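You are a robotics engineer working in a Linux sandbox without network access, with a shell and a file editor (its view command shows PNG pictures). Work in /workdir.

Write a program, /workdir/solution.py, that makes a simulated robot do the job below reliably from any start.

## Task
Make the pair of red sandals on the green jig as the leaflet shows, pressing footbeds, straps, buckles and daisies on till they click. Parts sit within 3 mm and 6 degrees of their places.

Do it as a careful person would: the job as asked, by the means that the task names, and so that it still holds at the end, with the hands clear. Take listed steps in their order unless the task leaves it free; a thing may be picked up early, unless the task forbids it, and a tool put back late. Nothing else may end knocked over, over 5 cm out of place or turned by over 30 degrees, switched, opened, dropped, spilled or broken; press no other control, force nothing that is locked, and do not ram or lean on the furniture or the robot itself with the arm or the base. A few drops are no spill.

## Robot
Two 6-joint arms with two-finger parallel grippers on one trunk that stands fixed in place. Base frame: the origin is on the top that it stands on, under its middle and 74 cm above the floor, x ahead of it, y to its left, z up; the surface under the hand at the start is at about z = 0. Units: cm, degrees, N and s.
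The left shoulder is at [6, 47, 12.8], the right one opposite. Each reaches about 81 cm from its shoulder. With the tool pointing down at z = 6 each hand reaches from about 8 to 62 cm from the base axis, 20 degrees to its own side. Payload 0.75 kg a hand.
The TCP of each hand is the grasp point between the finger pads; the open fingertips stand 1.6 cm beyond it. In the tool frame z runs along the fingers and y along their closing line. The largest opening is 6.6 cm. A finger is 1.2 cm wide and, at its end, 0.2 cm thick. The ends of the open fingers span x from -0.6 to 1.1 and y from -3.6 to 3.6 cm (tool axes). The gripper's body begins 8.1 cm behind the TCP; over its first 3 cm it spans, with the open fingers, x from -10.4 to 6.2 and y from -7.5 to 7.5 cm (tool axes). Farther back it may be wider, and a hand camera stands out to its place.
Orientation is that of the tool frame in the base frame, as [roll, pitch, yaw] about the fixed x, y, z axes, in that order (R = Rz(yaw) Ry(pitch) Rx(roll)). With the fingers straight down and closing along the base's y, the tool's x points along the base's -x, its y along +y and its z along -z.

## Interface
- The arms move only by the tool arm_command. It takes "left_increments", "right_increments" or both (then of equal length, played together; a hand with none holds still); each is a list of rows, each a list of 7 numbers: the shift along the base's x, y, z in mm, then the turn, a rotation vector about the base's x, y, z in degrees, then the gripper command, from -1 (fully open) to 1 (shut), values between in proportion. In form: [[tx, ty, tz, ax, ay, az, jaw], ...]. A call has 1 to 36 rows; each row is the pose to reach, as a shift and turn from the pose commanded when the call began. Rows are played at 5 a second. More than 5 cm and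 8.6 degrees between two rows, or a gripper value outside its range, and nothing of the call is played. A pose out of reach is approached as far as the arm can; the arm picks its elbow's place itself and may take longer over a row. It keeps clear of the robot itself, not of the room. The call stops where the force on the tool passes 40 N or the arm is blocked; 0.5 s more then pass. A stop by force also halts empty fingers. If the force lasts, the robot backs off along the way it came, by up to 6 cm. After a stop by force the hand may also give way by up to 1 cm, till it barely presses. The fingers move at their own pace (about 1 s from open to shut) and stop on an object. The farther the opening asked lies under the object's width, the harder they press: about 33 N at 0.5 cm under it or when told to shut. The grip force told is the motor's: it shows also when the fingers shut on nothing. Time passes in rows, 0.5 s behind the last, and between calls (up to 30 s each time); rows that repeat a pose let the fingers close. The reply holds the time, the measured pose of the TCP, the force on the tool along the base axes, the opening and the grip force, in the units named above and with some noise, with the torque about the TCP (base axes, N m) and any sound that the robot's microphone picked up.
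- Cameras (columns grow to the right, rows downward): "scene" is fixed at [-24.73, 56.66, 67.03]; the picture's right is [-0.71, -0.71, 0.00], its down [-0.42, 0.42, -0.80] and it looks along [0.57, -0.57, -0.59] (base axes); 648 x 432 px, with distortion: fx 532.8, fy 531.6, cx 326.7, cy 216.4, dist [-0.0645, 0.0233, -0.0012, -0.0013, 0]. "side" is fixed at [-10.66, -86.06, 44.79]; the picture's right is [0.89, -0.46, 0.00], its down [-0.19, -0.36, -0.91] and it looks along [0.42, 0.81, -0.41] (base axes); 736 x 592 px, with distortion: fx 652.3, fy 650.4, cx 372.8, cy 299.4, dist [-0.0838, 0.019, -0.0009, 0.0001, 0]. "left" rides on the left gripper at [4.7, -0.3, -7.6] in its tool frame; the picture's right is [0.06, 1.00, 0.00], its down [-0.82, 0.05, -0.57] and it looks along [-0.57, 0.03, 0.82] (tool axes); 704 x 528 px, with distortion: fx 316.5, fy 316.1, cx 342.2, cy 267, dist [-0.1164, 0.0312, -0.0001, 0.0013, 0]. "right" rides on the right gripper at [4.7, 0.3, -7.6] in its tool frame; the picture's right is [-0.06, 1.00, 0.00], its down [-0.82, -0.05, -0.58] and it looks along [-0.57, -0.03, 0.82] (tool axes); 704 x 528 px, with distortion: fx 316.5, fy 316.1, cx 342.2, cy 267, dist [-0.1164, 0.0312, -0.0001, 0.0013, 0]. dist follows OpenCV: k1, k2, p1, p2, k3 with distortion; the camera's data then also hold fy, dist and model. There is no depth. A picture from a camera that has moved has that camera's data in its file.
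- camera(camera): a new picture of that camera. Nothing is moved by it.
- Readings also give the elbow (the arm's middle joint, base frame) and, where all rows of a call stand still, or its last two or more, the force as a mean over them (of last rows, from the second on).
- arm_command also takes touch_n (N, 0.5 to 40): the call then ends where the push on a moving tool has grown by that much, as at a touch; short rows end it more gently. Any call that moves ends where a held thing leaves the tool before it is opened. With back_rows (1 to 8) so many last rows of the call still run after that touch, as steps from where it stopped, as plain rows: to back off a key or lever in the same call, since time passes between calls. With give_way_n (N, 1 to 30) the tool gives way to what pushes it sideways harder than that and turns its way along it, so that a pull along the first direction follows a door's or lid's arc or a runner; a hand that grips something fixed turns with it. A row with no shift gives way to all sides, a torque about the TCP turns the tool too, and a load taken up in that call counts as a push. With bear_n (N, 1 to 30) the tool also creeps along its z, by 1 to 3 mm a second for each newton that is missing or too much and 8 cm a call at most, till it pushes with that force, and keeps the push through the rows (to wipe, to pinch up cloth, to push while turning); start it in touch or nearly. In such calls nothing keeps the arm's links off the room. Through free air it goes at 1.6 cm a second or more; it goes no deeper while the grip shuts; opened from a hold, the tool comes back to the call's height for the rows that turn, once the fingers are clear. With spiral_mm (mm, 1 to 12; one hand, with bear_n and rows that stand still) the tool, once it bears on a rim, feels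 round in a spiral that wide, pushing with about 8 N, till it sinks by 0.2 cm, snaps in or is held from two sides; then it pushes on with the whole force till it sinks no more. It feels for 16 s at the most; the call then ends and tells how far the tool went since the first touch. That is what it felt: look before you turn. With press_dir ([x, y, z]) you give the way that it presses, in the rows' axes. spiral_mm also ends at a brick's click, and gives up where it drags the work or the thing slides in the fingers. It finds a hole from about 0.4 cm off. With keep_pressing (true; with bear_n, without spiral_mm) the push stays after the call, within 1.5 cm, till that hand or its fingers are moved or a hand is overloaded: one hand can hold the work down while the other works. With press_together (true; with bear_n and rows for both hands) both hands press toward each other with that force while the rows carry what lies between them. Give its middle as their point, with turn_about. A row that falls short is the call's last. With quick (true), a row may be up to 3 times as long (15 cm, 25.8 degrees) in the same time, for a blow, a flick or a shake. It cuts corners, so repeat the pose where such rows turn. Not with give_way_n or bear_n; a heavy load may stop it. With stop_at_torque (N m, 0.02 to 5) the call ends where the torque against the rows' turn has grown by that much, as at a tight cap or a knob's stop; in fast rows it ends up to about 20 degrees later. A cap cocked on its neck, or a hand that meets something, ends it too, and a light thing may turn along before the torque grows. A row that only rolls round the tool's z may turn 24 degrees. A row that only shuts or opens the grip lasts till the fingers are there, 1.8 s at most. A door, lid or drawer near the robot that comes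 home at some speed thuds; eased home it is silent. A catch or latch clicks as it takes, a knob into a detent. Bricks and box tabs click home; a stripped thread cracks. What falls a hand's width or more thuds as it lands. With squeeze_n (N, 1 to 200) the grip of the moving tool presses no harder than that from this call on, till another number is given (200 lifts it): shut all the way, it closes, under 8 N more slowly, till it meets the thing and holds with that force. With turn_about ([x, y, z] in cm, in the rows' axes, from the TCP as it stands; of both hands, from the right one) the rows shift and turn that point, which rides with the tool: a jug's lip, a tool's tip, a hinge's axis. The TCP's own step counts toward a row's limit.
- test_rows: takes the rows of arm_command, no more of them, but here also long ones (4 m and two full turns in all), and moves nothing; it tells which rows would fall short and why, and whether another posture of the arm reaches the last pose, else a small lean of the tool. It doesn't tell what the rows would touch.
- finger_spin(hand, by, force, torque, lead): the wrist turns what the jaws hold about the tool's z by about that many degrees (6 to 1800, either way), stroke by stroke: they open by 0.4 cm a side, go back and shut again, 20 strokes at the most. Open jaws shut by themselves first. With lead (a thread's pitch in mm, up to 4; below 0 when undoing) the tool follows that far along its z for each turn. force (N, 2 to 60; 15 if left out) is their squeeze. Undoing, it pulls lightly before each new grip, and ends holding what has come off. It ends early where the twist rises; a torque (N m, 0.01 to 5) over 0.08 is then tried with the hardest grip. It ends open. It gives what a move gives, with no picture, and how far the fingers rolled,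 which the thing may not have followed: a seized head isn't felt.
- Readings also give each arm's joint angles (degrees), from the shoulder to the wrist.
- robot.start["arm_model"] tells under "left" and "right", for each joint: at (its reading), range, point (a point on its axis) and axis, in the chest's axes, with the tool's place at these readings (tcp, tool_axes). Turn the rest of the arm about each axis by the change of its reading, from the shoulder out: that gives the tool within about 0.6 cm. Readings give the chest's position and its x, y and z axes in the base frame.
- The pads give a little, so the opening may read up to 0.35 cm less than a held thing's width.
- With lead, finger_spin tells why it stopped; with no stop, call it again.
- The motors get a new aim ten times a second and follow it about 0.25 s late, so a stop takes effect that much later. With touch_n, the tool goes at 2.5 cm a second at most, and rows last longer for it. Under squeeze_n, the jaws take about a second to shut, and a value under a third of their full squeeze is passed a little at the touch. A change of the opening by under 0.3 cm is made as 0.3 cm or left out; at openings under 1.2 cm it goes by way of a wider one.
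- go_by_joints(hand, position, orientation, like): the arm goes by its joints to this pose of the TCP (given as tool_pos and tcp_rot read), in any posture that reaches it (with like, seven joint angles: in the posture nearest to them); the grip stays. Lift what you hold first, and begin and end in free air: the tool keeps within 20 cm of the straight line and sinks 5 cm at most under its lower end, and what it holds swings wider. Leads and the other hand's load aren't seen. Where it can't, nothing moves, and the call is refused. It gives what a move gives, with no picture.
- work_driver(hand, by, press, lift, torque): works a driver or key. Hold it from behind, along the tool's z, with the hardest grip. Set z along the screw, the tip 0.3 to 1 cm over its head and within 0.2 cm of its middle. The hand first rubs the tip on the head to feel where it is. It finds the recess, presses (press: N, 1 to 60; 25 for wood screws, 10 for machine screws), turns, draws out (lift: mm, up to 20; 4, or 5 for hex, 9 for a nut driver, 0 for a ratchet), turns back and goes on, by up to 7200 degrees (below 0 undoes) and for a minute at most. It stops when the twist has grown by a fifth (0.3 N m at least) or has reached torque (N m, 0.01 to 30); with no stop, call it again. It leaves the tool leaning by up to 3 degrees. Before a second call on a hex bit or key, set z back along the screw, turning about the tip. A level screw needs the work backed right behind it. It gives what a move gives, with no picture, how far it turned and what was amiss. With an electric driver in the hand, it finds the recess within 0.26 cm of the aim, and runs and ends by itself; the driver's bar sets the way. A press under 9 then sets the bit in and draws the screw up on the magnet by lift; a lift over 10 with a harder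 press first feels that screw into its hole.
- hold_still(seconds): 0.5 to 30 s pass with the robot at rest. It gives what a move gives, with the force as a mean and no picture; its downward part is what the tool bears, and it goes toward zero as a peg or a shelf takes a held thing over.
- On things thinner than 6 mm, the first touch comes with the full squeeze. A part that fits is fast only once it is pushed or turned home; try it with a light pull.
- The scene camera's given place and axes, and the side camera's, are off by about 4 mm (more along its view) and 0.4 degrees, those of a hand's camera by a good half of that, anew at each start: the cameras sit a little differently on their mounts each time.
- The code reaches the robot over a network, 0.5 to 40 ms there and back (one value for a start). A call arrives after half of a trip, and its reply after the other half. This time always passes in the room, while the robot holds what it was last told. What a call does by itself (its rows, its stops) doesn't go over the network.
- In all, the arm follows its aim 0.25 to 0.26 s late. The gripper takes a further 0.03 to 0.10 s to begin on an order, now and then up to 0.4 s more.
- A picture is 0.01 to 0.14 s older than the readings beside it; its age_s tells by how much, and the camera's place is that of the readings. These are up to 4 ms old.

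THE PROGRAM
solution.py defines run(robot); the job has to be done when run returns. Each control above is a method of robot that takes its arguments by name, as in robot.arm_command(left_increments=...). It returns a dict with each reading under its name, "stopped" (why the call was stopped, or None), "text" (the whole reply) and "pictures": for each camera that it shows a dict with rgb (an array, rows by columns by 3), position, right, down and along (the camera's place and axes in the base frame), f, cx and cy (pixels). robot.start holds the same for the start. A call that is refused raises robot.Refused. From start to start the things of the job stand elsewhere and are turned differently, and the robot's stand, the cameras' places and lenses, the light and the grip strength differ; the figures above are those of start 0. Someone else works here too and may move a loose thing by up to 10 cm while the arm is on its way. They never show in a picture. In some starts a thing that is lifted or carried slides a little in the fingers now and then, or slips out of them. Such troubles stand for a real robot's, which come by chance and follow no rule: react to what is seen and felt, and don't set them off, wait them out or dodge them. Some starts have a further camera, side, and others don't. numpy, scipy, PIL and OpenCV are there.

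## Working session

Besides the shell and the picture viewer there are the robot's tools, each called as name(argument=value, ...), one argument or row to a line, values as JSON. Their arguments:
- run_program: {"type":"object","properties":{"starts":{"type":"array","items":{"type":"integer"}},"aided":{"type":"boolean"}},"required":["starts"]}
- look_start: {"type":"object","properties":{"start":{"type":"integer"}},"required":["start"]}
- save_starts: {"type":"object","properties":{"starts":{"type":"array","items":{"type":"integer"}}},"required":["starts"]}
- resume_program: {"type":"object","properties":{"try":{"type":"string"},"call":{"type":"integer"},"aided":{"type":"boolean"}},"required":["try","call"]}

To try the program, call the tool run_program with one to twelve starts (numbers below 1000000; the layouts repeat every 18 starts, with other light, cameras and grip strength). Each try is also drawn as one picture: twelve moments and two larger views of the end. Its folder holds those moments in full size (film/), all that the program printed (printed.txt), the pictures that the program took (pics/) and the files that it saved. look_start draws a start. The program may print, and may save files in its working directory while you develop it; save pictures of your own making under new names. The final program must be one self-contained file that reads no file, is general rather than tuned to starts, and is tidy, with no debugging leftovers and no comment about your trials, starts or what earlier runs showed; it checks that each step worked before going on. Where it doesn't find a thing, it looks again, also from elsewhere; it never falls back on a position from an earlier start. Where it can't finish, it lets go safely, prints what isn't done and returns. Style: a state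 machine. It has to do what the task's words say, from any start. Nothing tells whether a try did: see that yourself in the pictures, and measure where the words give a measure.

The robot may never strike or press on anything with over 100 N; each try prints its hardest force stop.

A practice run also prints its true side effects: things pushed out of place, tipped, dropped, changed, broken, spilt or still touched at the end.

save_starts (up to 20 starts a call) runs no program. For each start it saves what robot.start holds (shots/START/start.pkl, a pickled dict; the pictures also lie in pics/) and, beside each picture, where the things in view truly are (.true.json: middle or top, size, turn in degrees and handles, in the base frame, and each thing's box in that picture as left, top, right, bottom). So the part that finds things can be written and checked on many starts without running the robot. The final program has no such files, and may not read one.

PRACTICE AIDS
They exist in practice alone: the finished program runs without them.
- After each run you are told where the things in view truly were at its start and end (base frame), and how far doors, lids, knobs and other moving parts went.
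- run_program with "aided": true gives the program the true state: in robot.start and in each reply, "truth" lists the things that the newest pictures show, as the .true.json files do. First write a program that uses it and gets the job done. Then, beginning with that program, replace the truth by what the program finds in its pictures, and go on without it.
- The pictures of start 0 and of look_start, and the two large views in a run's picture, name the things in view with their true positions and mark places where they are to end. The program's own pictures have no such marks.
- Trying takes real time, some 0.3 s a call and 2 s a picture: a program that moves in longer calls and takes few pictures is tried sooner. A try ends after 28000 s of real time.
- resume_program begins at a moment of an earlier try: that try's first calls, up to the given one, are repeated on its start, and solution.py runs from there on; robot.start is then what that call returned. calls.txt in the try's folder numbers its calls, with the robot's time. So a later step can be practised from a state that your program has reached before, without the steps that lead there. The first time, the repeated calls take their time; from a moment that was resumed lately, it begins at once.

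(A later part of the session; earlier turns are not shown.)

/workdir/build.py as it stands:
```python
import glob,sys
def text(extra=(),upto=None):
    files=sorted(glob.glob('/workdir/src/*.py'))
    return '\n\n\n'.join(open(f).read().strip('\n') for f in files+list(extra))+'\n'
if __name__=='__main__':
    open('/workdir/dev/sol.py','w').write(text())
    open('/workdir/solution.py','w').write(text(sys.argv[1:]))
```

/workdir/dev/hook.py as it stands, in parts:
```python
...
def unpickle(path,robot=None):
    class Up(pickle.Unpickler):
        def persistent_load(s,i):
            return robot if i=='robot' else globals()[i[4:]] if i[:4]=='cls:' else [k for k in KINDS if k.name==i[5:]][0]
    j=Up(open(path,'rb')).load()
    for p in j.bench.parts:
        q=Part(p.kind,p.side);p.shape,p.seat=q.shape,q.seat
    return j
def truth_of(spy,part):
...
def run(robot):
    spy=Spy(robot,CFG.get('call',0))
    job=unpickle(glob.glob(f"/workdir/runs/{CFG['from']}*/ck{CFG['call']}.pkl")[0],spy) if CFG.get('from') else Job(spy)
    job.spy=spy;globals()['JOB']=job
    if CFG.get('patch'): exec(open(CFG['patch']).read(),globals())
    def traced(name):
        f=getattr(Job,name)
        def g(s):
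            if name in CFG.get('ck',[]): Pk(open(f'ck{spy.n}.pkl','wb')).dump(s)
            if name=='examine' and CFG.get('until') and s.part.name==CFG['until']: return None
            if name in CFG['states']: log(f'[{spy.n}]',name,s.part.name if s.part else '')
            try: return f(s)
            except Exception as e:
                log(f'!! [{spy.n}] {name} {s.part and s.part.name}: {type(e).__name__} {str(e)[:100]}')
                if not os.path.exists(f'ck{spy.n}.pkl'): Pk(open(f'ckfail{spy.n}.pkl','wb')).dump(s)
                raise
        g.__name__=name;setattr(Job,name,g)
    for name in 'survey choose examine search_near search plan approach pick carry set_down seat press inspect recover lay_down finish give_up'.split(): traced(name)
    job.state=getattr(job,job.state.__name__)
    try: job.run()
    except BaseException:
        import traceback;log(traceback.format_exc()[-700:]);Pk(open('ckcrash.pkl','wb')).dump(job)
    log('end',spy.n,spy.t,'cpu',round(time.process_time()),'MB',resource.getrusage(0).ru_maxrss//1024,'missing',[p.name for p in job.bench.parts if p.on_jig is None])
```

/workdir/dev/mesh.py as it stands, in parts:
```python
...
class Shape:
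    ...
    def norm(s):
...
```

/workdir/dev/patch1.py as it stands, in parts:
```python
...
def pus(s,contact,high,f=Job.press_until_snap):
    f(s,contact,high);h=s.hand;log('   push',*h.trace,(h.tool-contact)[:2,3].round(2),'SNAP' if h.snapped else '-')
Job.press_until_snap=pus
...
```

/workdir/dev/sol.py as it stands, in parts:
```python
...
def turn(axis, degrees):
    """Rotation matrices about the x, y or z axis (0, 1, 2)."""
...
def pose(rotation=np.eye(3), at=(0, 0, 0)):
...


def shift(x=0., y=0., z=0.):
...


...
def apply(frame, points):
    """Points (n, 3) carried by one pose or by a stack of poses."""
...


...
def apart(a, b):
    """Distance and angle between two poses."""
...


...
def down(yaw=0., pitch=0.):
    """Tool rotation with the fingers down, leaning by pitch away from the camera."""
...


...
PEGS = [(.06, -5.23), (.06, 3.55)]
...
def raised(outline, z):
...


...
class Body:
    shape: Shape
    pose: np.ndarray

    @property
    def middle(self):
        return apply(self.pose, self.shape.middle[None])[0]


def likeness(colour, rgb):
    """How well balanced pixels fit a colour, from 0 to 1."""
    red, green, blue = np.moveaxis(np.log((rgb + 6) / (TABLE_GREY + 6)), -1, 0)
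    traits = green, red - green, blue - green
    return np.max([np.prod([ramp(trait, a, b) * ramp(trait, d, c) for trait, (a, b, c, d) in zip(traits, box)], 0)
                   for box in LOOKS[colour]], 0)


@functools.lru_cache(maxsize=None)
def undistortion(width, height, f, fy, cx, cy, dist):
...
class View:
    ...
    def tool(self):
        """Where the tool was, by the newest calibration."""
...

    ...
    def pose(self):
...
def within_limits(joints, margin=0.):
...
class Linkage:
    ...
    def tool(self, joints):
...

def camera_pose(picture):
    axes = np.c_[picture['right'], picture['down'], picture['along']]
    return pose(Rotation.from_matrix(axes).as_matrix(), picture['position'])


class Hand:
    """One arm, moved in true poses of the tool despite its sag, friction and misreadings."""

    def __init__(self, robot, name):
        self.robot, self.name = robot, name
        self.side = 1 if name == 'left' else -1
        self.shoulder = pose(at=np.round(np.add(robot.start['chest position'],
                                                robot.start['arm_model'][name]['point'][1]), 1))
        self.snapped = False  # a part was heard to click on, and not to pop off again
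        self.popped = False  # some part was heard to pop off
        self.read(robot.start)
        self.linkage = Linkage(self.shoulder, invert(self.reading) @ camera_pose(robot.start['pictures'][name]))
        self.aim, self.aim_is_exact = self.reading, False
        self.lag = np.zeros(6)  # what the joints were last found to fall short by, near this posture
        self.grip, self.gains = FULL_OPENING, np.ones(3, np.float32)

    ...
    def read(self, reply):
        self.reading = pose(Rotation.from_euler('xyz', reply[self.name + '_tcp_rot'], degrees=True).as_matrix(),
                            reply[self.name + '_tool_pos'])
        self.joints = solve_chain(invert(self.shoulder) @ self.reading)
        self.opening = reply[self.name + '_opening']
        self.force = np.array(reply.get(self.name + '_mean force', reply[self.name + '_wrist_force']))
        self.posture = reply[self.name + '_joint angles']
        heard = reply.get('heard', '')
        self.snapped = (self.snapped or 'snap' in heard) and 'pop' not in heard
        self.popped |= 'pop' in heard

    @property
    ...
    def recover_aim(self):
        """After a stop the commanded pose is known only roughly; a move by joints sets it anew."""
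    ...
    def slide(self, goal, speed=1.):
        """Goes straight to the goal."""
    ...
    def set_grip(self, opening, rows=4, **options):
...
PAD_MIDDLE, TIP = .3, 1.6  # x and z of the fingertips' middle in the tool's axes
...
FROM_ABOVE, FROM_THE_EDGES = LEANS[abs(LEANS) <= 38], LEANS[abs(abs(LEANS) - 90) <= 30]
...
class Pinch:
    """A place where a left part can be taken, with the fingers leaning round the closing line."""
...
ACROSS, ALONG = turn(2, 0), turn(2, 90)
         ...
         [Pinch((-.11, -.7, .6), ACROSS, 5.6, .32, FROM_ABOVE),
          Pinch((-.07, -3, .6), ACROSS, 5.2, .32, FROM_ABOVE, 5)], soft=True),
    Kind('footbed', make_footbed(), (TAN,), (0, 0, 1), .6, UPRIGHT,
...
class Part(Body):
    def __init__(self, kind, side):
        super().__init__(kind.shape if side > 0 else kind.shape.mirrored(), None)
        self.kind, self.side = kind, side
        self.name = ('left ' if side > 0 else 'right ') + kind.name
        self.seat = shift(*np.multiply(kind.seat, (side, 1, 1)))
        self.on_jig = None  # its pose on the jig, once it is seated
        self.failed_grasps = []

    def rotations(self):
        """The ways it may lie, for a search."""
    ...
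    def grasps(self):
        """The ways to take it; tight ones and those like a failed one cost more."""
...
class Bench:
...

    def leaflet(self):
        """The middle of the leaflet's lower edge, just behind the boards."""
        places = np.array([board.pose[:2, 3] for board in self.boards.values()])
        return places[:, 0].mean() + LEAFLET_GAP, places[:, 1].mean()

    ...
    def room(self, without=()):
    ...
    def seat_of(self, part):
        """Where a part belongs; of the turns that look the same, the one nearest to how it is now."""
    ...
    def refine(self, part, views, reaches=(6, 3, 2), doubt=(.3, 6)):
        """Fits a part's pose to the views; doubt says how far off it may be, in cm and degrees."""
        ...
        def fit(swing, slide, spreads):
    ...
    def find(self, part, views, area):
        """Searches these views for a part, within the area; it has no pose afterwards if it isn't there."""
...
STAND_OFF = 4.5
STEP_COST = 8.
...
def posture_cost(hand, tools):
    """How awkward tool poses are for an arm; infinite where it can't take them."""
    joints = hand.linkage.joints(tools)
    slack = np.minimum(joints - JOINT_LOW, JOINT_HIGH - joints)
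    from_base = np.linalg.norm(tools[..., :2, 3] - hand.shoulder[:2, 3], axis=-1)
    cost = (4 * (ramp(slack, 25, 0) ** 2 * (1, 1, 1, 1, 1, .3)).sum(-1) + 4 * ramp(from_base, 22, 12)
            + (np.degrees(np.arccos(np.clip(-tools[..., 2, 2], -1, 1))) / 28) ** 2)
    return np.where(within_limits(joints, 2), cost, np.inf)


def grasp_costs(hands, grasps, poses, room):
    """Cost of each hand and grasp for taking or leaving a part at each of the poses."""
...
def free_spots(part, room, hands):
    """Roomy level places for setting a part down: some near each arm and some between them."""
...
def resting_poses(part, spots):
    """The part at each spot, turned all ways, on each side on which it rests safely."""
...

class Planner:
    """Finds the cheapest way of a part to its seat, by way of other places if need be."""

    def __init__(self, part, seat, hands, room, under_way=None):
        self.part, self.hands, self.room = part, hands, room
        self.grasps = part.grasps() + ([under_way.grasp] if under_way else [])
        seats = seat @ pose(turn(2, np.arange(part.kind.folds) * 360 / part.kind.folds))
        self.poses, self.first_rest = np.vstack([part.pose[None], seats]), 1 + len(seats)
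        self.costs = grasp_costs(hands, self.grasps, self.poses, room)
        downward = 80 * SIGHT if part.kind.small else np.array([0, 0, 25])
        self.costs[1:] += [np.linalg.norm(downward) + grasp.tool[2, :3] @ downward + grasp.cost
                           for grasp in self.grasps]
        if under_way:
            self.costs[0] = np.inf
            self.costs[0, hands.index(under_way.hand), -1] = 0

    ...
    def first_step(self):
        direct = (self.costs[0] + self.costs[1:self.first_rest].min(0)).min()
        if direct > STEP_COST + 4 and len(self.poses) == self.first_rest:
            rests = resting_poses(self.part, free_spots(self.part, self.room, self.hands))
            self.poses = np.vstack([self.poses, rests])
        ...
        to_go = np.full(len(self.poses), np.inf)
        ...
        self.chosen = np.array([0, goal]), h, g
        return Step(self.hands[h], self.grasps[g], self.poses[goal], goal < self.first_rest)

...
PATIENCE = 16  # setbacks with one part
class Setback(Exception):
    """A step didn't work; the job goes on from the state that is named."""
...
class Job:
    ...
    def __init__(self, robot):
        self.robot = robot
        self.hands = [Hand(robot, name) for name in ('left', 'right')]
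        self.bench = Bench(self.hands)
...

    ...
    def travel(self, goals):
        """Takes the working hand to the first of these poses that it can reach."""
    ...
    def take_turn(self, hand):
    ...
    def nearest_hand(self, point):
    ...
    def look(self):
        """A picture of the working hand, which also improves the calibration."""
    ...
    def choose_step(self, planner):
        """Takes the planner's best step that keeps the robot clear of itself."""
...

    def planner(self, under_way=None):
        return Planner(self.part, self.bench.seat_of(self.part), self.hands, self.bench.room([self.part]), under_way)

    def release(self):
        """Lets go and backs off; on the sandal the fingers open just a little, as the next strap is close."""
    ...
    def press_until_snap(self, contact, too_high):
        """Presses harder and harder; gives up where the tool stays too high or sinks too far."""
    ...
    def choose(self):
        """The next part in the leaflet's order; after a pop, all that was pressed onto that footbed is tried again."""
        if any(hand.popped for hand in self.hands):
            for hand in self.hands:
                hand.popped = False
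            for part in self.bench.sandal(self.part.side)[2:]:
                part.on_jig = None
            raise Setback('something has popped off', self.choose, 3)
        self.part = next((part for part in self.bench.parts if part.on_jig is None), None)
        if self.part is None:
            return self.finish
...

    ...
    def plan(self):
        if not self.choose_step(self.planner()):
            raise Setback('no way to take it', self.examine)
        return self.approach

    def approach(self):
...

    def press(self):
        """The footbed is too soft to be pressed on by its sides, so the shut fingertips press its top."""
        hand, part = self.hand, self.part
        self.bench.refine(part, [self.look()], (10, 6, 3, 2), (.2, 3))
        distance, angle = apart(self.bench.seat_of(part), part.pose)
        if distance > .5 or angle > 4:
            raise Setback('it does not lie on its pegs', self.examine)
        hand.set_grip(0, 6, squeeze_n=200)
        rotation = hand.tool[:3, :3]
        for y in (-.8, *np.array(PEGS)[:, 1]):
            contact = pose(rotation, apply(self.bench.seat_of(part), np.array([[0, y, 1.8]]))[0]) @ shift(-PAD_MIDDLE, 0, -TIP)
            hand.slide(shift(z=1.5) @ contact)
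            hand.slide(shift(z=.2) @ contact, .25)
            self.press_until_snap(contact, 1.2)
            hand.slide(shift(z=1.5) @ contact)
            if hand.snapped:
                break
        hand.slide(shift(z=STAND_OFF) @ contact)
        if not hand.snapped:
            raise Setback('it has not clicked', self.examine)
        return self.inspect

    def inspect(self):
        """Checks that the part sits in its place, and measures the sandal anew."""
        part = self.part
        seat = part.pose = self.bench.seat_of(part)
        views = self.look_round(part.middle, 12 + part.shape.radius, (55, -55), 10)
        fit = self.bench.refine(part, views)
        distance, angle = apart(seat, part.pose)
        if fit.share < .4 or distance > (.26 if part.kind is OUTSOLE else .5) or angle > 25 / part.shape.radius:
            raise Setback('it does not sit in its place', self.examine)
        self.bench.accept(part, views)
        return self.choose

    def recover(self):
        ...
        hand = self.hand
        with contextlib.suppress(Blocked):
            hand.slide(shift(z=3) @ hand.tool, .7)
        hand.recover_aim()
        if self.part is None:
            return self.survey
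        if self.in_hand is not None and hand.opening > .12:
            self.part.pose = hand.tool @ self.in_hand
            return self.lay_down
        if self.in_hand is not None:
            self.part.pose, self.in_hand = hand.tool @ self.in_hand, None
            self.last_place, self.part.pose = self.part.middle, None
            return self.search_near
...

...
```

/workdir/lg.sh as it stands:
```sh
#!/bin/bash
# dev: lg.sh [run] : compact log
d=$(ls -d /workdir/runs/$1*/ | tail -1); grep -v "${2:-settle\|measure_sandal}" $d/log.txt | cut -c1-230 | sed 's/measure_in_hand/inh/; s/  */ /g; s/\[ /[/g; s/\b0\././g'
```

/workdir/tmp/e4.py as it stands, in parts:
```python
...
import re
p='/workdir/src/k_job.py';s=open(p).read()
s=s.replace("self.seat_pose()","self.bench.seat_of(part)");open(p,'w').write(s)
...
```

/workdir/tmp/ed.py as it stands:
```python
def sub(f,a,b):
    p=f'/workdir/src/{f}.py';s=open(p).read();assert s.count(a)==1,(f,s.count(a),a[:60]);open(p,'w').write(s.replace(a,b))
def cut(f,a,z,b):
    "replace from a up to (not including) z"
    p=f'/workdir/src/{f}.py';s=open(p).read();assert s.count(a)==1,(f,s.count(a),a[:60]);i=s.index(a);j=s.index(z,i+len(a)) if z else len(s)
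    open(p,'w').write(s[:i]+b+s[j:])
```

```bash
cd /workdir/tmp; cat > e2.py <<'E'
from ed import *
cut('k_job',"    def press(self):","    def inspect(self):",'''    def press(self):
        """The footbed is too soft to be pressed on by its sides, so the shut fingertips press its top."""
        part, seat = self.part, self.bench.seat_of(self.part)
        self.bench.refine(part, [self.look()], (10, 6, 3, 2), (.2, 3))
        distance, angle = apart(seat, part.pose)
        if distance > .5 or angle > 4:
            raise Setback('it does not lie on its pegs', self.examine)
        self.take_turn(self.nearest_hand(part.middle))
        hand, points = self.hand, apply(seat, raised([(0, -.8), *PEGS], 1.8))
        hand.set_grip(0, 6, squeeze_n=200)
        self.travel(shift(*points[0] + (0, 0, STAND_OFF)) @ pressing_poses(hand, points))
        rotation, sunk = hand.tool[:3, :3], True
        for point in points:
            contact = pose(rotation, point) @ shift(-PAD_MIDDLE, 0, -TIP)
            hand.slide(shift(z=1.5) @ contact)
            hand.slide(shift(z=.2) @ contact, .25)
            self.press_until_snap(contact, 1.2)
            sunk &= hand.tool[2, 3] - contact[2, 3] < .3
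            hand.slide(shift(z=1.5) @ contact)
            if hand.snapped:
                break
        hand.slide(shift(z=STAND_OFF) @ contact)
        part.silent_presses += sunk
        if not hand.snapped and part.silent_presses < 2:
            raise Setback('it has not clicked', self.examine)
        return self.inspect

''')
sub('k_job',"""        distance, angle = apart(seat, part.pose)
        if fit.share < .4""","""        distance, angle = apart(seat, part.pose)
        for hand in self.hands:
            hand.snapped = False
        if fit.share < .4""")
sub('k_job',"""        with contextlib.suppress(Blocked):
            hand.slide(shift(z=3) @ hand.tool, .7)
        hand.recover_aim()
        if self.part is None:
            return self.survey
""","""        with contextlib.suppress(Blocked):
            if hand.snapped and self.in_hand is not None:
                self.release()
            else:
                hand.slide(shift(z=3) @ hand.tool, .7)
        hand.recover_aim()
        if self.part is None:
            return self.survey
        if any(arm.snapped for arm in self.hands) and self.in_hand is None:
            return self.inspect
""")
sub('k_job',"""        self.part = next((part for part in self.bench.parts if part.on_jig is None), None)
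""","""        self.part = self.bench.due
""")
sub('k_job',"""    def planner(self, under_way=None):
        return Planner(self.part, self.bench.seat_of(self.part), self.hands, self.bench.room([self.part]), under_way)
""","""    def planner(self, under_way=None, ignoring=()):
        seat = self.bench.seat_of(self.part) if self.part is self.bench.due else None
        return Planner(self.part, seat, self.hands, self.bench.room([self.part, *ignoring]), under_way)
""")
sub('k_job',"""        if not self.choose_step(self.planner()):
            raise Setback('no way to take it', self.examine)
        return self.approach
""","""        if self.part is not self.bench.due:
            return self.choose
        return self.approach if self.choose_step(self.planner()) else self.make_room

    def make_room(self):
        \"\"\"Looks anew at the loose parts that hem this one in, and puts one aside or else reaches between them.\"\"\"
        hemmed_in = self.part
        self.setbacks[hemmed_in] += 1
        for other in self.bench.neighbours(hemmed_in):
            self.bench.find(other, self.views, other.middle[:2, None] + (-5, 5))
        neighbours = self.bench.neighbours(hemmed_in)
        for self.part in [hemmed_in] + neighbours * (self.setbacks[hemmed_in] < PATIENCE / 2):
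            if self.choose_step(self.planner()):
                return self.approach
        self.part = hemmed_in
        if not self.choose_step(self.planner(ignoring=neighbours)):
            raise Setback('no way to take it', self.examine)
        return self.approach
""")
sub('i_bench',"""    def leaflet(self):""","""    @property
    def due(self):
        \"\"\"The next part in the leaflet's order.\"\"\"
        return next((part for part in self.parts if part.on_jig is None), None)

    def neighbours(self, part):
        \"\"\"The loose parts that lie close to this one, the closest first.\"\"\"
        def dots(body):
            return apply(body.pose, body.shape.dots(.5)[0])[:, :2]
        gaps = {other: np.linalg.norm(dots(other)[:, None] - dots(part), axis=-1).min() for other in self.parts
                if other is not part and other.on_jig is None and other.pose is not None}
        return sorted((other for other in gaps if gaps[other] < 2.5), key=gaps.get)

    def leaflet(self):""")
sub('h_parts',"""        self.failed_grasps = []
""","""        self.failed_grasps = []
        self.silent_presses = 0  # how often it was pressed right down without a click, as when it is on already
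""")
sub('h_parts',"""          Pinch((-.07, -3, .6), ACROSS, 5.2, .32, FROM_ABOVE, 5)], soft=True),""",
"""          Pinch((-.07, -3, .6), ACROSS, 5.2, .32, FROM_ABOVE, 5),
          Pinch((-.05, -5, .6), ACROSS, 5, .32, FROM_ABOVE, 14)], soft=True),""")
cut('j_plan',"class Planner:","        self.costs = grasp_costs(",'''def pressing_poses(hand, points):
    """Tool poses with the fingertips at the origin; first those in which the arm gets to all the points with ease."""
    rotations = down(*np.meshgrid(np.arange(0, 360, 30), np.arange(-24, 25, 12))).reshape(-1, 3, 3)
    tools = pose(rotations) @ shift(-PAD_MIDDLE, 0, -TIP)
    costs = np.max([posture_cost(hand, shift(*point + (0, 0, z)) @ tools) for point in points for z in (0, STAND_OFF)], 0)
    return tools[np.argsort(costs + apart(tools, hand.tool)[1] / 90)]


class Planner:
    """Finds the cheapest way of a part to its seat, by way of other places if need be; with no seat, out of the way."""

    def __init__(self, part, seat, hands, room, under_way=None):
        self.part, self.hands, self.room, self.seating = part, hands, room, seat is not None
        self.grasps = part.grasps() + ([under_way.grasp] if under_way else [])
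        goals = (seat @ pose(turn(2, np.arange(part.kind.folds) * 360 / part.kind.folds)) if self.seating
                 else resting_poses(part, free_spots(part, room, hands)))
        self.poses, self.first_rest = np.vstack([part.pose[None], goals]), 1 + len(goals)
''')
sub('j_plan',"self.poses[goal], goal < self.first_rest)","self.poses[goal], self.seating and goal < self.first_rest)")
sub('j_plan',"if direct > STEP_COST + 4 and len(self.poses) == self.first_rest:","if self.seating and direct > STEP_COST + 4 and len(self.poses) == self.first_rest:")
E
python e2.py; cd ..; sed -i "s/search plan approach/search plan make_room approach/" dev/hook.py
cat >> dev/hook.py <<'E'
_up=unpickle
def unpickle(*a,**k):
    j=_up(*a,**k)
    for p in j.bench.parts: p.__dict__.setdefault('silent_presses',0)
    return j
E
sed -i 's/    return j$/    return j/' dev/hook.py; python go.py from=029_start210 call=120 until='right outsole' 2>&1 | tail -3
```

```text
dry run ok: test_rows
```

resume_program(
  try="029_start210",
  call=120,
  aided=true,
)

```text
start 210: the program ran to its end; ended at 276 s after 70 calls; force stops 0; side effects: none; picture: runs/030_start210/film.png
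truly, at the start (base frame, cm): sandal jig middle [31.8, -6.2, 1.3], turned 173.0 degrees; left child outsole middle [40.2, 14.0, 2.3], turned -90.0 degrees; right child outsole middle [40.2, -24.0, 2.3], turned -90.0 degrees; left child footbed middle [40.2, 23.7, 2.4], turned -90.0 degrees; heel strap middle [26.7, 9.5, 2.9], turned -109.0 degrees; left instep strap middle [26.5, 22.5, 3.4], turned -90.0 degrees; buckle middle [22.5, 34.9, 1.2], turned 104.0 degrees; left toe strap middle [28.0, 31.9, 1.6], turned -33.0 degrees; daisy button middle [22.5, 25.8, 1.3], turned -47.0 degrees; right child footbed middle [40.2, -33.7, 2.4], turned -90.0 degrees; heel strap middle [26.2, -24.0, 3.1], turned -90.0 degrees; right instep strap middle [26.5, -32.5, 3.4], turned -90.0 degrees; buckle middle [41.0, -42.2, 1.2], turned -46.0 degrees; right toe strap middle [6.8, -32.2, 0.8], turned -124.0 degrees; daisy button middle [22.4, -45.7, 0.9], turned -65.0 degrees; right sandal board middle [36.0, -32.5, 0.8], turned -90.0 degrees
truly, at the end (base frame, cm): sandal jig middle [31.8, -6.2, 1.3], turned 173.0 degrees; left child outsole middle [37.3, -7.0, 2.6], turned 173.0 degrees; right child outsole middle [40.2, -24.0, 2.3], turned -90.0 degrees; left child footbed middle [40.2, 23.7, 2.4], turned -90.0 degrees; heel strap middle [26.7, 9.5, 2.9], turned -109.0 degrees; left instep strap middle [26.7, 20.7, 3.4], turned -88.0 degrees; buckle middle [22.5, 34.9, 1.2], turned 104.0 degrees; left toe strap middle [28.8, 33.3, 1.6], turned -31.0 degrees; daisy button middle [22.2, 26.4, 1.3], turned -46.0 degrees; right child footbed middle [40.2, -33.7, 2.4], turned -90.0 degrees; heel strap middle [26.2, -24.0, 3.1], turned -90.0 degrees; right instep strap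 middle [26.5, -32.5, 3.4], turned -90.0 degrees; buckle middle [41.0, -42.2, 1.2], turned -46.0 degrees; right toe strap middle [6.8, -32.2, 0.8], turned -124.0 degrees; daisy button middle [22.4, -45.7, 0.9], turned -65.0 degrees; sandal leaflet middle [61.5, -5.7, 13.3], turned -90.0 degrees
Not done: right outsole, left footbed, right footbed, left heel strap, right heel strap, left instep strap, right instep strap, left toe strap, right toe strap, left buckle, right buckle, left daisy, right daisy
```

```bash
cd /workdir; ./lg.sh 030_start210 | head; c=$(grep -m1 'examine right footbed' runs/029_start214/log.txt | grep -o '[0-9]*'); echo $c; python go.py from=029_start214 call=$c | tail -1
```

```text
[120] examine left outsole
 examine .93 f1.00 true [27.9, 27.1, 3.1] y-73.0 t26 me [27.56 26.99 2.93] y-73 t21
 choose_step left w5 tilt 23>15 [9. -13.97 . ]
 measure_load .75 [.15 .03 -.02 -.61 -.41 .74] o4.92
 measure_load .70 [.13 -.01 .05 .19 -.38 .06] o4.92
[150] examine left outsole
 examine .98 f1.00 true [9.4, -14.1, .8] y140.0 t0 me [8.88 -14.26 .77] y140 t0
 choose_step right w5.6 tilt 0>0 True
 measure_load .81 [-.02 -.03 -.01 .11 -.8 .09] o5.54
 measure_load .94 [-.01 -.04 -.02 -.44 -.79 -.03] o5.54
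221
dry run ok: test_rows
```

resume_program(
  try="029_start214",
  call=221,
  aided=true,
)

```text
start 214: the program ran to its end; ended at 1523 s after 732 calls; force stops 0; side effects: none; picture: runs/031_start214/film.png
truly, at the start (base frame, cm): sandal jig middle [34.3, 1.4, 1.3], turned 85.0 degrees; left child outsole middle [40.2, 19.0, 2.3], turned -90.0 degrees; right child outsole middle [40.2, -19.0, 2.3], turned -90.0 degrees; left child footbed middle [40.2, 28.7, 2.4], turned -90.0 degrees; heel strap middle [24.8, 19.4, 3.1], turned -1.0 degrees; left instep strap middle [26.5, 27.5, 3.4], turned -90.0 degrees; buckle middle [38.2, 37.3, 1.2], turned -92.0 degrees; left toe strap middle [22.7, 34.3, 1.6], turned -86.0 degrees; daisy button middle [44.3, 38.7, 1.3], turned 114.0 degrees; right child footbed middle [40.2, -28.7, 2.4], turned -90.0 degrees; heel strap middle [25.4, -16.6, 2.9], turned -43.0 degrees; right instep strap middle [26.5, -27.5, 3.4], turned -90.0 degrees; buckle middle [47.0, -39.8, 1.2], turned 44.0 degrees; right toe strap middle [22.5, -38.3, 1.5], turned -165.0 degrees; daisy button middle [22.6, -24.2, 1.3], turned 35.0 degrees; right sandal board middle [36.0, -27.5, 0.8], turned -90.0 degrees
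truly, at the end (base frame, cm): sandal jig middle [34.3, 1.4, 1.3], turned 85.0 degrees; left child outsole middle [33.5, -3.9, 2.6], turned 86.0 degrees; right child outsole middle [34.4, 6.7, 2.6], turned 84.0 degrees; left child footbed middle [33.5, -3.9, 3.7], turned 86.0 degrees; heel strap middle [39.6, -4.3, 5.7], turned 86.0 degrees; left instep strap middle [34.0, -4.0, 6.1], turned 86.0 degrees; buckle middle [34.0, -4.3, 8.7], turned 85.0 degrees; left toe strap middle [29.9, -3.6, 5.6], turned 86.0 degrees; daisy button middle [29.9, -3.9, 7.7], turned 41.0 degrees; right child footbed middle [34.4, 6.7, 3.7], turned 84.0 degrees; heel strap middle [40.5, 6.1, 5.7], turned 84.0 degrees; right instep strap middle [34.9, 6.8, 6.1], turned 85.0 degrees; buckle middle [35.0, 7.1, 8.7], turned -95.0 degrees; right toe strap middle [30.8, 7.1, 5.5], turned 84.0 degrees; daisy button middle [30.9, 7.4, 7.7], turned -96.0 degrees; left sandal board middle [36.0, 27.5, 0.8], turned -90.0 degrees
right footbed: out of reach
Both sandals are made.
```

```bash
cd /workdir; python dev/sum.py 031; ./lg.sh 031 | grep -v measure_load | cut -c1-170
```

```text
== 031_start214 ['end 953 1522.8 cpu 79 MB 368 missing []']
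   !! [246] seat right footbed: Blocked out of reach
   >> 575  snap, snap
   tries {'right heel strap': 4}
[221] examine right footbed
 examine .95 f0.96 true [40.2, -28.7, 2.4] y-90.0 t0 me [40.54 -28.66 2.36] y-90 t0
 choose_step right w5.46 tilt 30>30 True
!! [246] seat right footbed: Blocked out of reach
[251] examine right footbed
 examine .93 f0.98 true [10.7, -18.1, .9] y81.0 t0 me [10.96 -18.12 .93] y81 t0
 choose_step right w5.46 tilt 30>30 True
 push [.11 -.05 .28] 2:2/.30
 push [-.05 -.01 .23] 4:7/.20 [.03 .01] SNAP
 inspect .96 [.06 -.02 .21 -.05 -.12 .48] sandal [.13 .04 .26] true [34.5, 7.0, 3.8] y86.0 t0 me [34.78 7.1 3.66] y85 t0
[308] examine left heel strap
 examine .94 f0.95 true [24.8, 19.4, 3.1] y-1.0 t0 me [24.99 19.53 3.14] y-1 t0
 choose_step left w5.2 tilt 22>23 True
 push [-.03 -.03 .24] 4:13/.22 7:16/.19 10:17/.14 [-.03 .14] SNAP
 inspect .92 [.01 .1 .04 .25 -.27 .84] sandal [.01 .11 .37] true [39.6, -4.5, 5.7] y86.0 t0 me [39.89 -4.45 5.74] y85 t0
[354] examine right heel strap
 examine .89 f0.92 true [25.4, -16.6, 2.9] y-43.0 t11 me [25.57 -16.65 2.92] y-43 t11
 choose_step left w5.2 tilt 38>30 True
 push [.17 -.14 1.1 ] 4:9/1.05 7:13/1.00 10:17/.88 13:21/.71 [-.19 .25] -
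 push [.23 -.02 1.09] 4:7/1.05 7:13/1.04 10:14/1.01 13:18/.91 [-.07 .29] -
 choose_step left w5.2 tilt 21>21 [14.01 -. . ]
[425] examine right heel strap
 examine .96 f0.88 true [13.8, -.1, 2.3] y-100.0 t0 me [13.97 -.15 2.34] y-100 t0
 choose_step left w5.2 tilt 0>0 True
 push [.13 -.1 1.16] 4:6/1.17 7:11/1.13 10:16/1.10 13:22/1.03 [.07 -.05] -
 push [-.06 -.02 .3 ] 4:8/.25 7:12/.23 10:15/.18 13:20/.10 [. -.01] SNAP
 inspect .96 [.07 .1 .14 .3 -.44 -.52] sandal [.07 .11 .65] true [40.6, 6.5, 5.8] y85.0 t0 me [40.85 6.58 5.74] y86 t0
[491] examine left instep strap
 examine .88 f0.97 true [26.5, 27.5, 3.4] y-90.0 t0 me [26.72 27.67 3.49] y-90 t0
 choose_step left w5.4 tilt 15>15 True
 push [.03 -.04 .19] 4:8/.13 7:10/.09 10:17/.08 13:18/.03 [.04 .04] SNAP
 inspect .90 [-.11 .08 -.04 .32 .1 .31] sandal [-.01 .13 .44] true [34.0, -4.1, 6.1] y86.0 t0 me [34.23 -4.07 6.14] y85 t0
[540] examine right instep strap
 examine .90 f0.96 true [26.5, -27.5, 3.4] y-90.0 t0 me [26.72 -27.49 3.48] y-90 t0
 choose_step right w2.2 tilt 23>23 True
 >> 575 snap, snap
 push [-.07 .14 .98] 4:3/.65 7:8/.26 10:17/.18 13:20/.14 16:16/-.01 [-.19 -.28] SNAP
 inspect .89 [-.13 .08 -.01 -.02 -.25 -.03] sandal [-.09 .08 -.05] true [35.0, 6.8, 6.1] y86.0 t0 me [35.24 6.93 6.14] y85 t0
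[586] examine left toe strap
 examine .82 f0.93 true [22.7, 34.3, 1.6] y-86.0 t90 me [22.87 34.41 1.62] y-86 t90
 choose_step left w6.4 tilt 7>8 [11.89 18.63 .8 ]
[618] examine left toe strap
 examine .76 f0.86 true [13.8, 18.8, .8] y99.0 t90 me [14.04 18.94 .79] y99 t90
 choose_step left w6.4 tilt 45>45 [30. 33. .8]
[647] examine left toe strap
 examine .70 f0.97 true [29.8, 32.8, 2.9] y-21.0 t0 me [30.06 32.93 2.99] y-21 t0
 choose_step left w1.6 tilt 7>7 True
 push [-.04 -. .16] 4:11/.08 7:12/.06 10:15/-.02 [-.01 .07] SNAP
 inspect .92 [-.07 .02 -.03 .31 -. -.12] sandal [.01 .1 .5 ] true [30.0, -3.6, 5.6] y86.0 t0 me [30.13 -3.6 5.63] y85 t0
[689] examine right toe strap
 examine .76 f0.88 true [22.5, -38.3, 1.5] y-165.0 t82 me [22.77 -38.27 1.52] y-164 t85
 choose_step right w6.4 tilt 48>38 [14. . .]
[718] examine right toe strap
 examine .95 f0.93 true [13.8, .0, 2.1] y-160.0 t0 me [14.02 .13 2.22] y-160 t0
 choose_step left w1.6 tilt 0>0 True
 push [.02 -.04 .15] 4:12/.08 7:14/.07 10:16/.06 13:19/.04 16:21/-.02 [. .01] SNAP
 inspect .92 [.02 .02 -.03 .18 -.07 -.08] sandal [-.07 .08 -.27] true [30.9, 7.1, 5.5] y85.0 t0 me [31.11 7.21 5.63] y85 t0
[765] examine left buckle
 examine .95 f0.87 true [38.2, 37.3, 1.2] y-92.0 t0 me [38.44 37.48 1.23] y88 t0
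 choose_step left w1.9 tilt 22>22 True
 push [. -.09 .45] 4:11/.43 7:12/.42 10:14/.33 [-.08 .02] SNAP
 inspect .86 [.03 -.04 -.02 1.03 .82 -.57] sandal [.05 .13 .86] true [34.0, -4.3, 8.7] y85.0 t0 me [34.23 -4.29 8.73] y-94 t0
[813] examine right buckle
 examine .95 f0.87 true [47.0, -39.8, 1.2] y44.0 t0 me [47.28 -39.76 1.3 ] y44 t0
 choose_step right w1.9 tilt 22>22 True
 push [.01 .03 .47] 4:7/.44 7:8/.46 10:12/.44 13:15/.35 [-.12 -.11] SNAP
 inspect .90 [.01 -.02 .01 1.46 -.75 .46] sandal [-.12 .13 -.64] true [35.0, 7.1, 8.7] y-95.0 t0 me [35.23 7.19 8.73] y-96 t0
[863] examine left daisy
 examine .92 f0.91 true [44.3, 38.7, 1.3] y114.0 t0 me [44.51 38.9 1.27] y-21 t0
 choose_step left w1.9 tilt 15>15 True
 push [-.03 -.01 .17] 4:6/.00 [.01 .03] SNAP
 inspect .96 [.09 -.03 -.02 -.47 -1.07 .2 ] sandal [.06 .12 .94] true [29.9, -3.9, 7.7] y41.0 t0 me [30.11 -3.87 7.76] y-94 t0
[907] examine right daisy
 examine .81 f0.76 true [22.6, -24.2, 1.3] y35.0 t0 me [22.85 -24.18 1.21] y-10 t0
 choose_step right w1.9 tilt 22>23 True
 push [. -.06 .31] 4:7/.02 [-.01 -.05] SNAP
 inspect .95 [-.09 -.05 -.05 -1.1 -.23 -.35] sandal [-.12 .11 -.72] true [30.9, 7.4, 7.7] y-96.0 t0 me [31.11 7.47 7.76] y-141 t0
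end 953 1522.8 cpu 79 MB 368 missing []
```

```bash
cd /workdir/tmp; cat > e3.py <<'E'
from ed import *
import re
sub('f_hand','''def camera_pose(picture):''','''class Ears:
    """What the microphone has picked up."""

    def __init__(self):
        self.snapped = False  # a part has clicked on, and has not popped off again
        self.popped = False  # some part has popped off

    def listen(self, reply):
        heard = reply.get('heard', '')
        self.snapped = (self.snapped or 'snap' in heard) and 'pop' not in heard
        self.popped |= 'pop' in heard


def camera_pose(picture):''')
sub('f_hand','''    def __init__(self, robot, name):
        self.robot, self.name = robot, name''','''    def __init__(self, robot, name, ears):
        self.robot, self.name, self.ears = robot, name, ears''')
sub('f_hand','''        self.snapped = False  # a part was heard to click on, and not to pop off again
        self.popped = False  # some part was heard to pop off
''','')
sub('f_hand','''_joint angles']
        heard = reply.get('heard', '')
        self.snapped = (self.snapped or 'snap' in heard) and 'pop' not in heard
        self.popped |= 'pop' in heard
''','''_joint angles']
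        self.ears.listen(reply)
''')
sub('k_job','''        self.robot = robot
        self.hands = [Hand(robot, name) for name in ('left', 'right')]''','''        self.ears = Ears()
        self.hands = [Hand(robot, name, self.ears) for name in ('left', 'right')]''')
sub('k_job','''        if any(hand.popped for hand in self.hands):
            for hand in self.hands:
                hand.popped = False
''','''        if self.ears.popped:
            self.ears.popped = False
''')
sub('k_job','''        for hand in self.hands:
            hand.snapped = False
''','''        self.ears.snapped = False
''')
sub('k_job','any(arm.snapped for arm in self.hands)','self.ears.snapped')
p='/workdir/src/k_job.py';s=open(p).read();open(p,'w').write(s.replace('hand.snapped','self.ears.snapped'))
sub('j_plan',"np.where(within_limits(joints, 2), cost, np.inf)","np.where(within_limits(joints, (2, 2, 10, 2, 2, 2)), cost, np.inf)")
E
python e3.py; cd ..; sed -i 's/if h.snapped/if h.ears.snapped/' dev/patch1.py
cat >> dev/hook.py <<'E'
_up2=unpickle
def unpickle(*a,**k):
    j=_up2(*a,**k)
    if not hasattr(j,'ears'):
        j.ears=Ears()
        for h in j.hands: h.ears=j.ears
    return j
E
grep -n "self.robot" src/k_job.py; grep -n "Hand(" dev/*.py | grep -v sol.py | cut -c1-80 | head -5; python go.py | tail -1; rm -rf runs/019_* runs/023_* runs/024_*
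```

```text
dev/cov.py:2:st=pickle.load(open('/workdir/shots/1/start.pkl','rb'));h=Hand(Stub
dev/f1.py:18:        h=Hand(Stub(st),name);ok=h.find_mount(h.view(st['pictures']
dev/f2.py:6:    st,out=load(n);R=Replay(st,out);H=[Hand(R,h) for h in('left','ri
dev/x2.py:7:    hands=[Hand(robot,n) for n in('left','right')];out=[];sett=[]
dry run ok: go_by_joints
```

run_program(
  starts=[218,219,220,221,222,223],
  aided=true,
)

```text
start 218: the program ran to its end; ended at 1348 s after 885 calls; force stops 0; side effects: none; picture: runs/032_start218/film.png
truly, at the start (base frame, cm): sandal jig middle [30.4, 5.0, 1.3], turned -90.0 degrees; left child outsole middle [35.2, 24.0, 2.3], turned -90.0 degrees; right child outsole middle [35.2, -14.0, 2.3], turned -90.0 degrees; left child footbed middle [35.2, 33.7, 2.4], turned -90.0 degrees; heel strap middle [21.5, 23.7, 3.1], turned 107.0 degrees; left instep strap middle [20.6, 29.4, 1.9], turned -19.0 degrees; buckle middle [18.7, 37.8, 1.2], turned -94.0 degrees; left toe strap middle [22.0, 46.1, 1.3], turned -132.0 degrees; daisy button middle [33.2, 43.2, 1.3], turned 102.0 degrees; right child footbed middle [35.2, -23.7, 2.4], turned -90.0 degrees; heel strap middle [19.4, -12.1, 3.1], turned -171.0 degrees; right instep strap middle [21.9, -19.5, 1.9], turned 91.0 degrees; buckle middle [39.7, -35.3, 1.1], turned 56.0 degrees; right toe strap middle [0.4, -24.3, 0.8], turned -89.0 degrees; daisy button middle [44.0, -31.1, 1.3], turned -107.0 degrees; left sandal board middle [31.0, 32.5, 0.8], turned -90.0 degrees
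truly, at the end (base frame, cm): sandal jig middle [30.4, 5.0, 1.3], turned -90.0 degrees; left child outsole middle [30.8, 10.5, 2.6], turned -90.0 degrees; right child outsole middle [30.6, -0.5, 2.6], turned -91.0 degrees; left child footbed middle [30.8, 10.5, 3.7], turned -91.0 degrees; heel strap middle [24.7, 10.6, 5.7], turned -91.0 degrees; left instep strap middle [30.3, 10.6, 6.1], turned -91.0 degrees; buckle middle [30.3, 10.9, 8.7], turned -92.0 degrees; left toe strap middle [34.4, 10.4, 5.6], turned -91.0 degrees; daisy button middle [34.4, 10.7, 7.7], turned 43.0 degrees; right child footbed middle [30.6, -0.5, 3.7], turned -91.0 degrees; heel strap middle [24.5, -0.5, 5.7], turned -90.0 degrees; right instep strap middle [30.1, -0.6, 6.1], turned -90.0 degrees; buckle middle [30.1, -0.9, 8.7], turned -89.0 degrees; right toe strap middle [34.2, -0.5, 5.5], turned -90.0 degrees; daisy button middle [34.2, -0.8, 7.7], turned 46.0 degrees; left sandal board middle [31.0, 32.5, 0.8], turned -90.0 degrees
left buckle: out of reach
left buckle: out of reach
left buckle: out of reach
Both sandals are made.

start 219: the program ran to its end; ended at 1349 s after 876 calls; force stops 0; side effects: none; picture: runs/032_start219/film.png
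truly, at the start (base frame, cm): sandal jig middle [30.4, 5.0, 1.3], turned -90.0 degrees; left child outsole middle [35.2, 24.0, 2.3], turned -90.0 degrees; right child outsole middle [35.2, -14.0, 2.3], turned -90.0 degrees; left child footbed middle [35.2, 33.7, 2.4], turned -90.0 degrees; heel strap middle [22.5, 20.7, 2.9], turned -107.0 degrees; left instep strap middle [21.3, 36.9, 1.9], turned 25.0 degrees; buckle middle [42.2, 43.0, 1.2], turned 65.0 degrees; left toe strap middle [22.2, 45.9, 1.3], turned -106.0 degrees; daisy button middle [38.2, 42.6, 1.3], turned -96.0 degrees; right child footbed middle [35.2, -23.7, 2.4], turned -90.0 degrees; heel strap middle [20.8, -11.3, 3.1], turned -119.0 degrees; right instep strap middle [21.5, -22.5, 3.4], turned -90.0 degrees; buckle middle [42.8, -32.3, 1.2], turned 129.0 degrees; right toe strap middle [8.6, -32.9, 0.8], turned -167.0 degrees; daisy button middle [29.0, -31.2, 1.3], turned 36.0 degrees; left sandal board middle [31.0, 32.5, 0.8], turned -90.0 degrees
truly, at the end (base frame, cm): sandal jig middle [30.4, 5.0, 1.3], turned -90.0 degrees; left child outsole middle [30.6, 10.5, 2.6], turned -90.0 degrees; right child outsole middle [30.6, -0.5, 2.6], turned -91.0 degrees; left child footbed middle [30.6, 10.5, 3.7], turned -89.0 degrees; heel strap middle [24.5, 10.5, 5.7], turned -89.0 degrees; left instep strap middle [30.1, 10.6, 6.1], turned -90.0 degrees; buckle middle [30.1, 10.9, 8.7], turned 90.0 degrees; left toe strap middle [34.2, 10.5, 5.6], turned -89.0 degrees; daisy button middle [34.2, 10.8, 7.7], turned -134.0 degrees; right child footbed middle [30.6, -0.5, 3.7], turned -91.0 degrees; heel strap middle [24.5, -0.5, 5.7], turned -91.0 degrees; right instep strap middle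 [30.1, -0.6, 6.1], turned -91.0 degrees; buckle middle [30.1, -0.9, 8.7], turned -90.0 degrees; right toe strap middle [34.2, -0.5, 5.5], turned -90.0 degrees; daisy button middle [34.2, -0.8, 7.7], turned 92.0 degrees; left sandal board middle [31.0, 32.5, 0.8], turned -90.0 degrees
left instep strap: it has been moved
right daisy: no place for it as it is held
Both sandals are made.

start 220: the program ran to its end; ended at 1359 s after 915 calls; force stops 0; side effects: none; picture: runs/032_start220/film.png
truly, at the start (base frame, cm): sandal jig middle [35.4, 0.0, 1.3], turned -90.0 degrees; left child outsole middle [40.2, 19.0, 2.3], turned -90.0 degrees; right child outsole middle [40.2, -19.0, 2.3], turned -90.0 degrees; left child footbed middle [40.2, 28.7, 2.4], turned -90.0 degrees; heel strap middle [24.1, 16.9, 3.1], turned -15.0 degrees; left instep strap middle [27.3, 26.6, 1.9], turned -113.0 degrees; buckle middle [22.2, 35.2, 1.2], turned -163.0 degrees; left toe strap middle [33.2, 36.6, 1.6], turned -62.0 degrees; daisy button middle [47.6, 37.5, 1.3], turned 75.0 degrees; right child footbed middle [40.2, -28.7, 2.4], turned -90.0 degrees; heel strap middle [26.2, -19.0, 3.1], turned -90.0 degrees; right instep strap middle [26.8, -27.3, 1.9], turned -41.0 degrees; buckle middle [42.5, -35.7, 1.2], turned 130.0 degrees; right toe strap middle [17.5, -35.3, 0.8], turned 65.0 degrees; daisy button middle [38.4, -40.7, 0.9], turned -178.0 degrees; right sandal board middle [36.0, -27.5, 0.8], turned -90.0 degrees
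truly, at the end (base frame, cm): sandal jig middle [35.4, 0.0, 1.3], turned -90.0 degrees; left child outsole middle [35.7, 5.5, 2.6], turned -90.0 degrees; right child outsole middle [35.7, -5.5, 2.6], turned -90.0 degrees; left child footbed middle [35.7, 5.5, 3.7], turned -90.0 degrees; heel strap middle [29.6, 5.6, 5.7], turned -90.0 degrees; left instep strap middle [35.2, 5.6, 6.1], turned -90.0 degrees; buckle middle [35.2, 5.9, 8.7], turned -91.0 degrees; left toe strap middle [39.3, 5.5, 5.6], turned -90.0 degrees; daisy button middle [39.3, 5.8, 7.7], turned -92.0 degrees; right child footbed middle [35.7, -5.5, 3.7], turned -90.0 degrees; heel strap middle [29.6, -5.5, 5.7], turned -90.0 degrees; right instep strap middle [35.2, -5.6, 6.1], turned -90.0 degrees; buckle middle [35.2, -5.9, 8.7], turned 91.0 degrees; right toe strap middle [39.3, -5.5, 5.5], turned -90.0 degrees; daisy button middle [39.3, -5.8, 7.7], turned 45.0 degrees; right sandal board middle [36.0, -27.5, 0.8], turned -90.0 degrees
left outsole: stopped in row 9 (left hand): the held thing left the tool; the commanded pose is now the measured one
left daisy: it is not where it was
Both sandals are made.

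start 221: the program ran to its end; ended at 1248 s after 830 calls; force stops 0; side effects: none; picture: runs/032_start221/film.png
truly, at the start (base frame, cm): sandal jig middle [30.4, 5.0, 1.3], turned -90.0 degrees; left child outsole middle [35.2, 24.0, 2.3], turned -90.0 degrees; right child outsole middle [35.2, -14.0, 2.3], turned -90.0 degrees; left child footbed middle [36.3, 36.2, 2.4], turned -112.0 degrees; heel strap middle [21.1, 22.8, 3.1], turned 141.0 degrees; left instep strap middle [21.5, 32.5, 3.4], turned -90.0 degrees; buckle middle [28.6, 43.6, 1.2], turned -130.0 degrees; left toe strap middle [24.4, 46.3, 1.4], turned 100.0 degrees; daisy button middle [33.6, 44.8, 1.3], turned -136.0 degrees; right child footbed middle [35.2, -23.7, 2.4], turned -90.0 degrees; heel strap middle [21.2, -14.0, 3.1], turned -90.0 degrees; right instep strap middle [21.0, -25.4, 1.9], turned 15.0 degrees; buckle middle [41.2, -33.6, 1.2], turned -140.0 degrees; right toe strap middle [7.3, -25.6, 0.8], turned 58.0 degrees; daisy button middle [29.7, -31.0, 1.3], turned -118.0 degrees; right sandal board middle [31.0, -22.5, 0.8], turned -90.0 degrees
truly, at the end (base frame, cm): sandal jig middle [30.4, 5.0, 1.3], turned -90.0 degrees; left child outsole middle [30.8, 10.5, 2.6], turned -90.0 degrees; right child outsole middle [30.7, -0.5, 2.6], turned -91.0 degrees; left child footbed middle [30.8, 10.5, 3.7], turned -90.0 degrees; heel strap middle [24.7, 10.5, 5.7], turned -90.0 degrees; left instep strap middle [30.3, 10.6, 6.1], turned -90.0 degrees; buckle middle [30.3, 10.9, 8.7], turned -92.0 degrees; left toe strap middle [34.4, 10.5, 5.6], turned -90.0 degrees; daisy button middle [34.4, 10.8, 7.7], turned -1.0 degrees; right child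 footbed middle [30.7, -0.5, 3.7], turned -91.0 degrees; heel strap middle [24.6, -0.5, 5.7], turned -91.0 degrees; right instep strap middle [30.2, -0.6, 6.1], turned -90.0 degrees; buckle middle [30.2, -0.9, 8.7], turned 91.0 degrees; right toe strap middle [34.3, -0.5, 5.5], turned -90.0 degrees; daisy button middle [34.3, -0.8, 7.7], turned -135.0 degrees; left sandal board middle [30.9, 32.6, 0.8], turned -90.0 degrees
Both sandals are made.

start 222: the program ran to its end; ended at 1318 s after 861 calls; force stops 0; side effects: none; picture: runs/032_start222/film.png
truly, at the start (base frame, cm): sandal jig middle [35.5, -5.0, 1.3], turned -90.0 degrees; left child outsole middle [40.0, 12.1, 2.3], turned -93.0 degrees; right child outsole middle [40.2, -24.0, 2.3], turned -90.0 degrees; left child footbed middle [39.2, 24.6, 2.4], turned -92.0 degrees; heel strap middle [24.8, 15.5, 3.1], turned -92.0 degrees; left instep strap middle [27.2, 24.0, 1.9], turned -112.0 degrees; buckle middle [47.0, 31.1, 1.2], turned 27.0 degrees; left toe strap middle [25.8, 32.8, 2.9], turned -92.0 degrees; daisy button middle [47.1, 36.1, 1.0], turned -29.0 degrees; right child footbed middle [39.0, -33.0, 2.4], turned 101.0 degrees; heel strap middle [26.2, -24.0, 3.1], turned -90.0 degrees; right instep strap middle [25.0, -32.2, 1.9], turned -56.0 degrees; buckle middle [33.5, -42.0, 1.2], turned -90.0 degrees; right toe strap middle [20.1, -41.9, 1.3], turned 178.0 degrees; daisy button middle [48.9, -44.0, 1.3], turned -103.0 degrees; right sandal board middle [36.0, -32.5, 0.8], turned -90.0 degrees
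truly, at the end (base frame, cm): sandal jig middle [35.5, -5.0, 1.3], turned -90.0 degrees; left child outsole middle [35.7, 0.5, 2.6], turned -90.0 degrees; right child outsole middle [35.6, -10.5, 2.6], turned -91.0 degrees; left child footbed middle [35.7, 0.5, 3.7], turned -90.0 degrees; heel strap middle [29.6, 0.5, 5.7], turned -90.0 degrees; left instep strap middle [35.2, 0.6, 6.1], turned -90.0 degrees; buckle middle [35.2, 0.9, 8.7], turned 89.0 degrees; left toe strap middle [39.3, 0.5, 5.6], turned -90.0 degrees; daisy button middle [39.3, 0.8, 7.7], turned 90.0 degrees; right child footbed middle [35.6, -10.5, 3.7], turned -91.0 degrees; heel strap middle [29.5, -10.4, 5.7], turned -91.0 degrees; right instep strap middle [35.1, -10.6, 6.1], turned -91.0 degrees; buckle middle [35.1, -10.9, 8.7], turned 90.0 degrees; right toe strap middle [39.2, -10.5, 5.5], turned -91.0 degrees; daisy button middle [39.2, -10.8, 7.7], turned -46.0 degrees; right sandal board middle [36.0, -32.4, 0.8], turned -90.0 degrees
left heel strap: it has been moved
Both sandals are made.

start 223: the program ran to its end; ended at 1275 s after 857 calls; force stops 0; side effects: none; picture: runs/032_start223/film.png
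truly, at the start (base frame, cm): sandal jig middle [35.4, 0.0, 1.3], turned -90.0 degrees; left child outsole middle [40.2, 17.9, 2.3], turned -89.0 degrees; right child outsole middle [40.2, -19.0, 2.3], turned -90.0 degrees; left child footbed middle [40.0, 27.6, 2.4], turned -89.0 degrees; heel strap middle [26.2, 17.7, 3.1], turned -89.0 degrees; left instep strap middle [25.9, 24.7, 1.9], turned 53.0 degrees; buckle middle [43.7, 34.2, 1.2], turned 134.0 degrees; left toe strap middle [22.3, 34.3, 1.5], turned 172.0 degrees; daisy button middle [40.7, 39.7, 0.9], turned 14.0 degrees; right child footbed middle [40.2, -28.7, 2.4], turned -90.0 degrees; heel strap middle [23.3, -16.7, 2.7], turned 66.0 degrees; right instep strap middle [26.5, -27.5, 3.4], turned -90.0 degrees; buckle middle [41.1, -36.1, 1.2], turned 19.0 degrees; right toe strap middle [16.8, -32.3, 0.8], turned 76.0 degrees; daisy button middle [51.2, -35.5, 1.0], turned 85.0 degrees; left sandal board middle [35.8, 26.4, 0.8], turned -89.0 degrees
truly, at the end (base frame, cm): sandal jig middle [35.4, 0.0, 1.3], turned -90.0 degrees; left child outsole middle [35.8, 5.4, 2.6], turned -89.0 degrees; right child outsole middle [35.6, -5.5, 2.6], turned -91.0 degrees; left child footbed middle [35.8, 5.4, 3.7], turned -89.0 degrees; heel strap middle [29.6, 5.4, 5.7], turned -89.0 degrees; left instep strap middle [35.2, 5.5, 6.1], turned -90.0 degrees; buckle middle [35.2, 5.8, 8.7], turned -91.0 degrees; left toe strap middle [39.3, 5.4, 5.6], turned -90.0 degrees; daisy button middle [39.3, 5.7, 7.7], turned 136.0 degrees; right child footbed middle [35.6, -5.5, 3.7], turned -91.0 degrees; heel strap middle [29.5, -5.5, 5.7], turned -91.0 degrees; right instep strap middle [35.1, -5.6,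 6.1], turned -90.0 degrees; buckle middle [35.1, -5.9, 8.7], turned -89.0 degrees; right toe strap middle [39.2, -5.5, 5.5], turned -90.0 degrees; daisy button middle [39.2, -5.8, 7.7], turned -136.0 degrees; right sandal board middle [36.0, -27.5, 0.8], turned -90.0 degrees
Both sandals are made.
```

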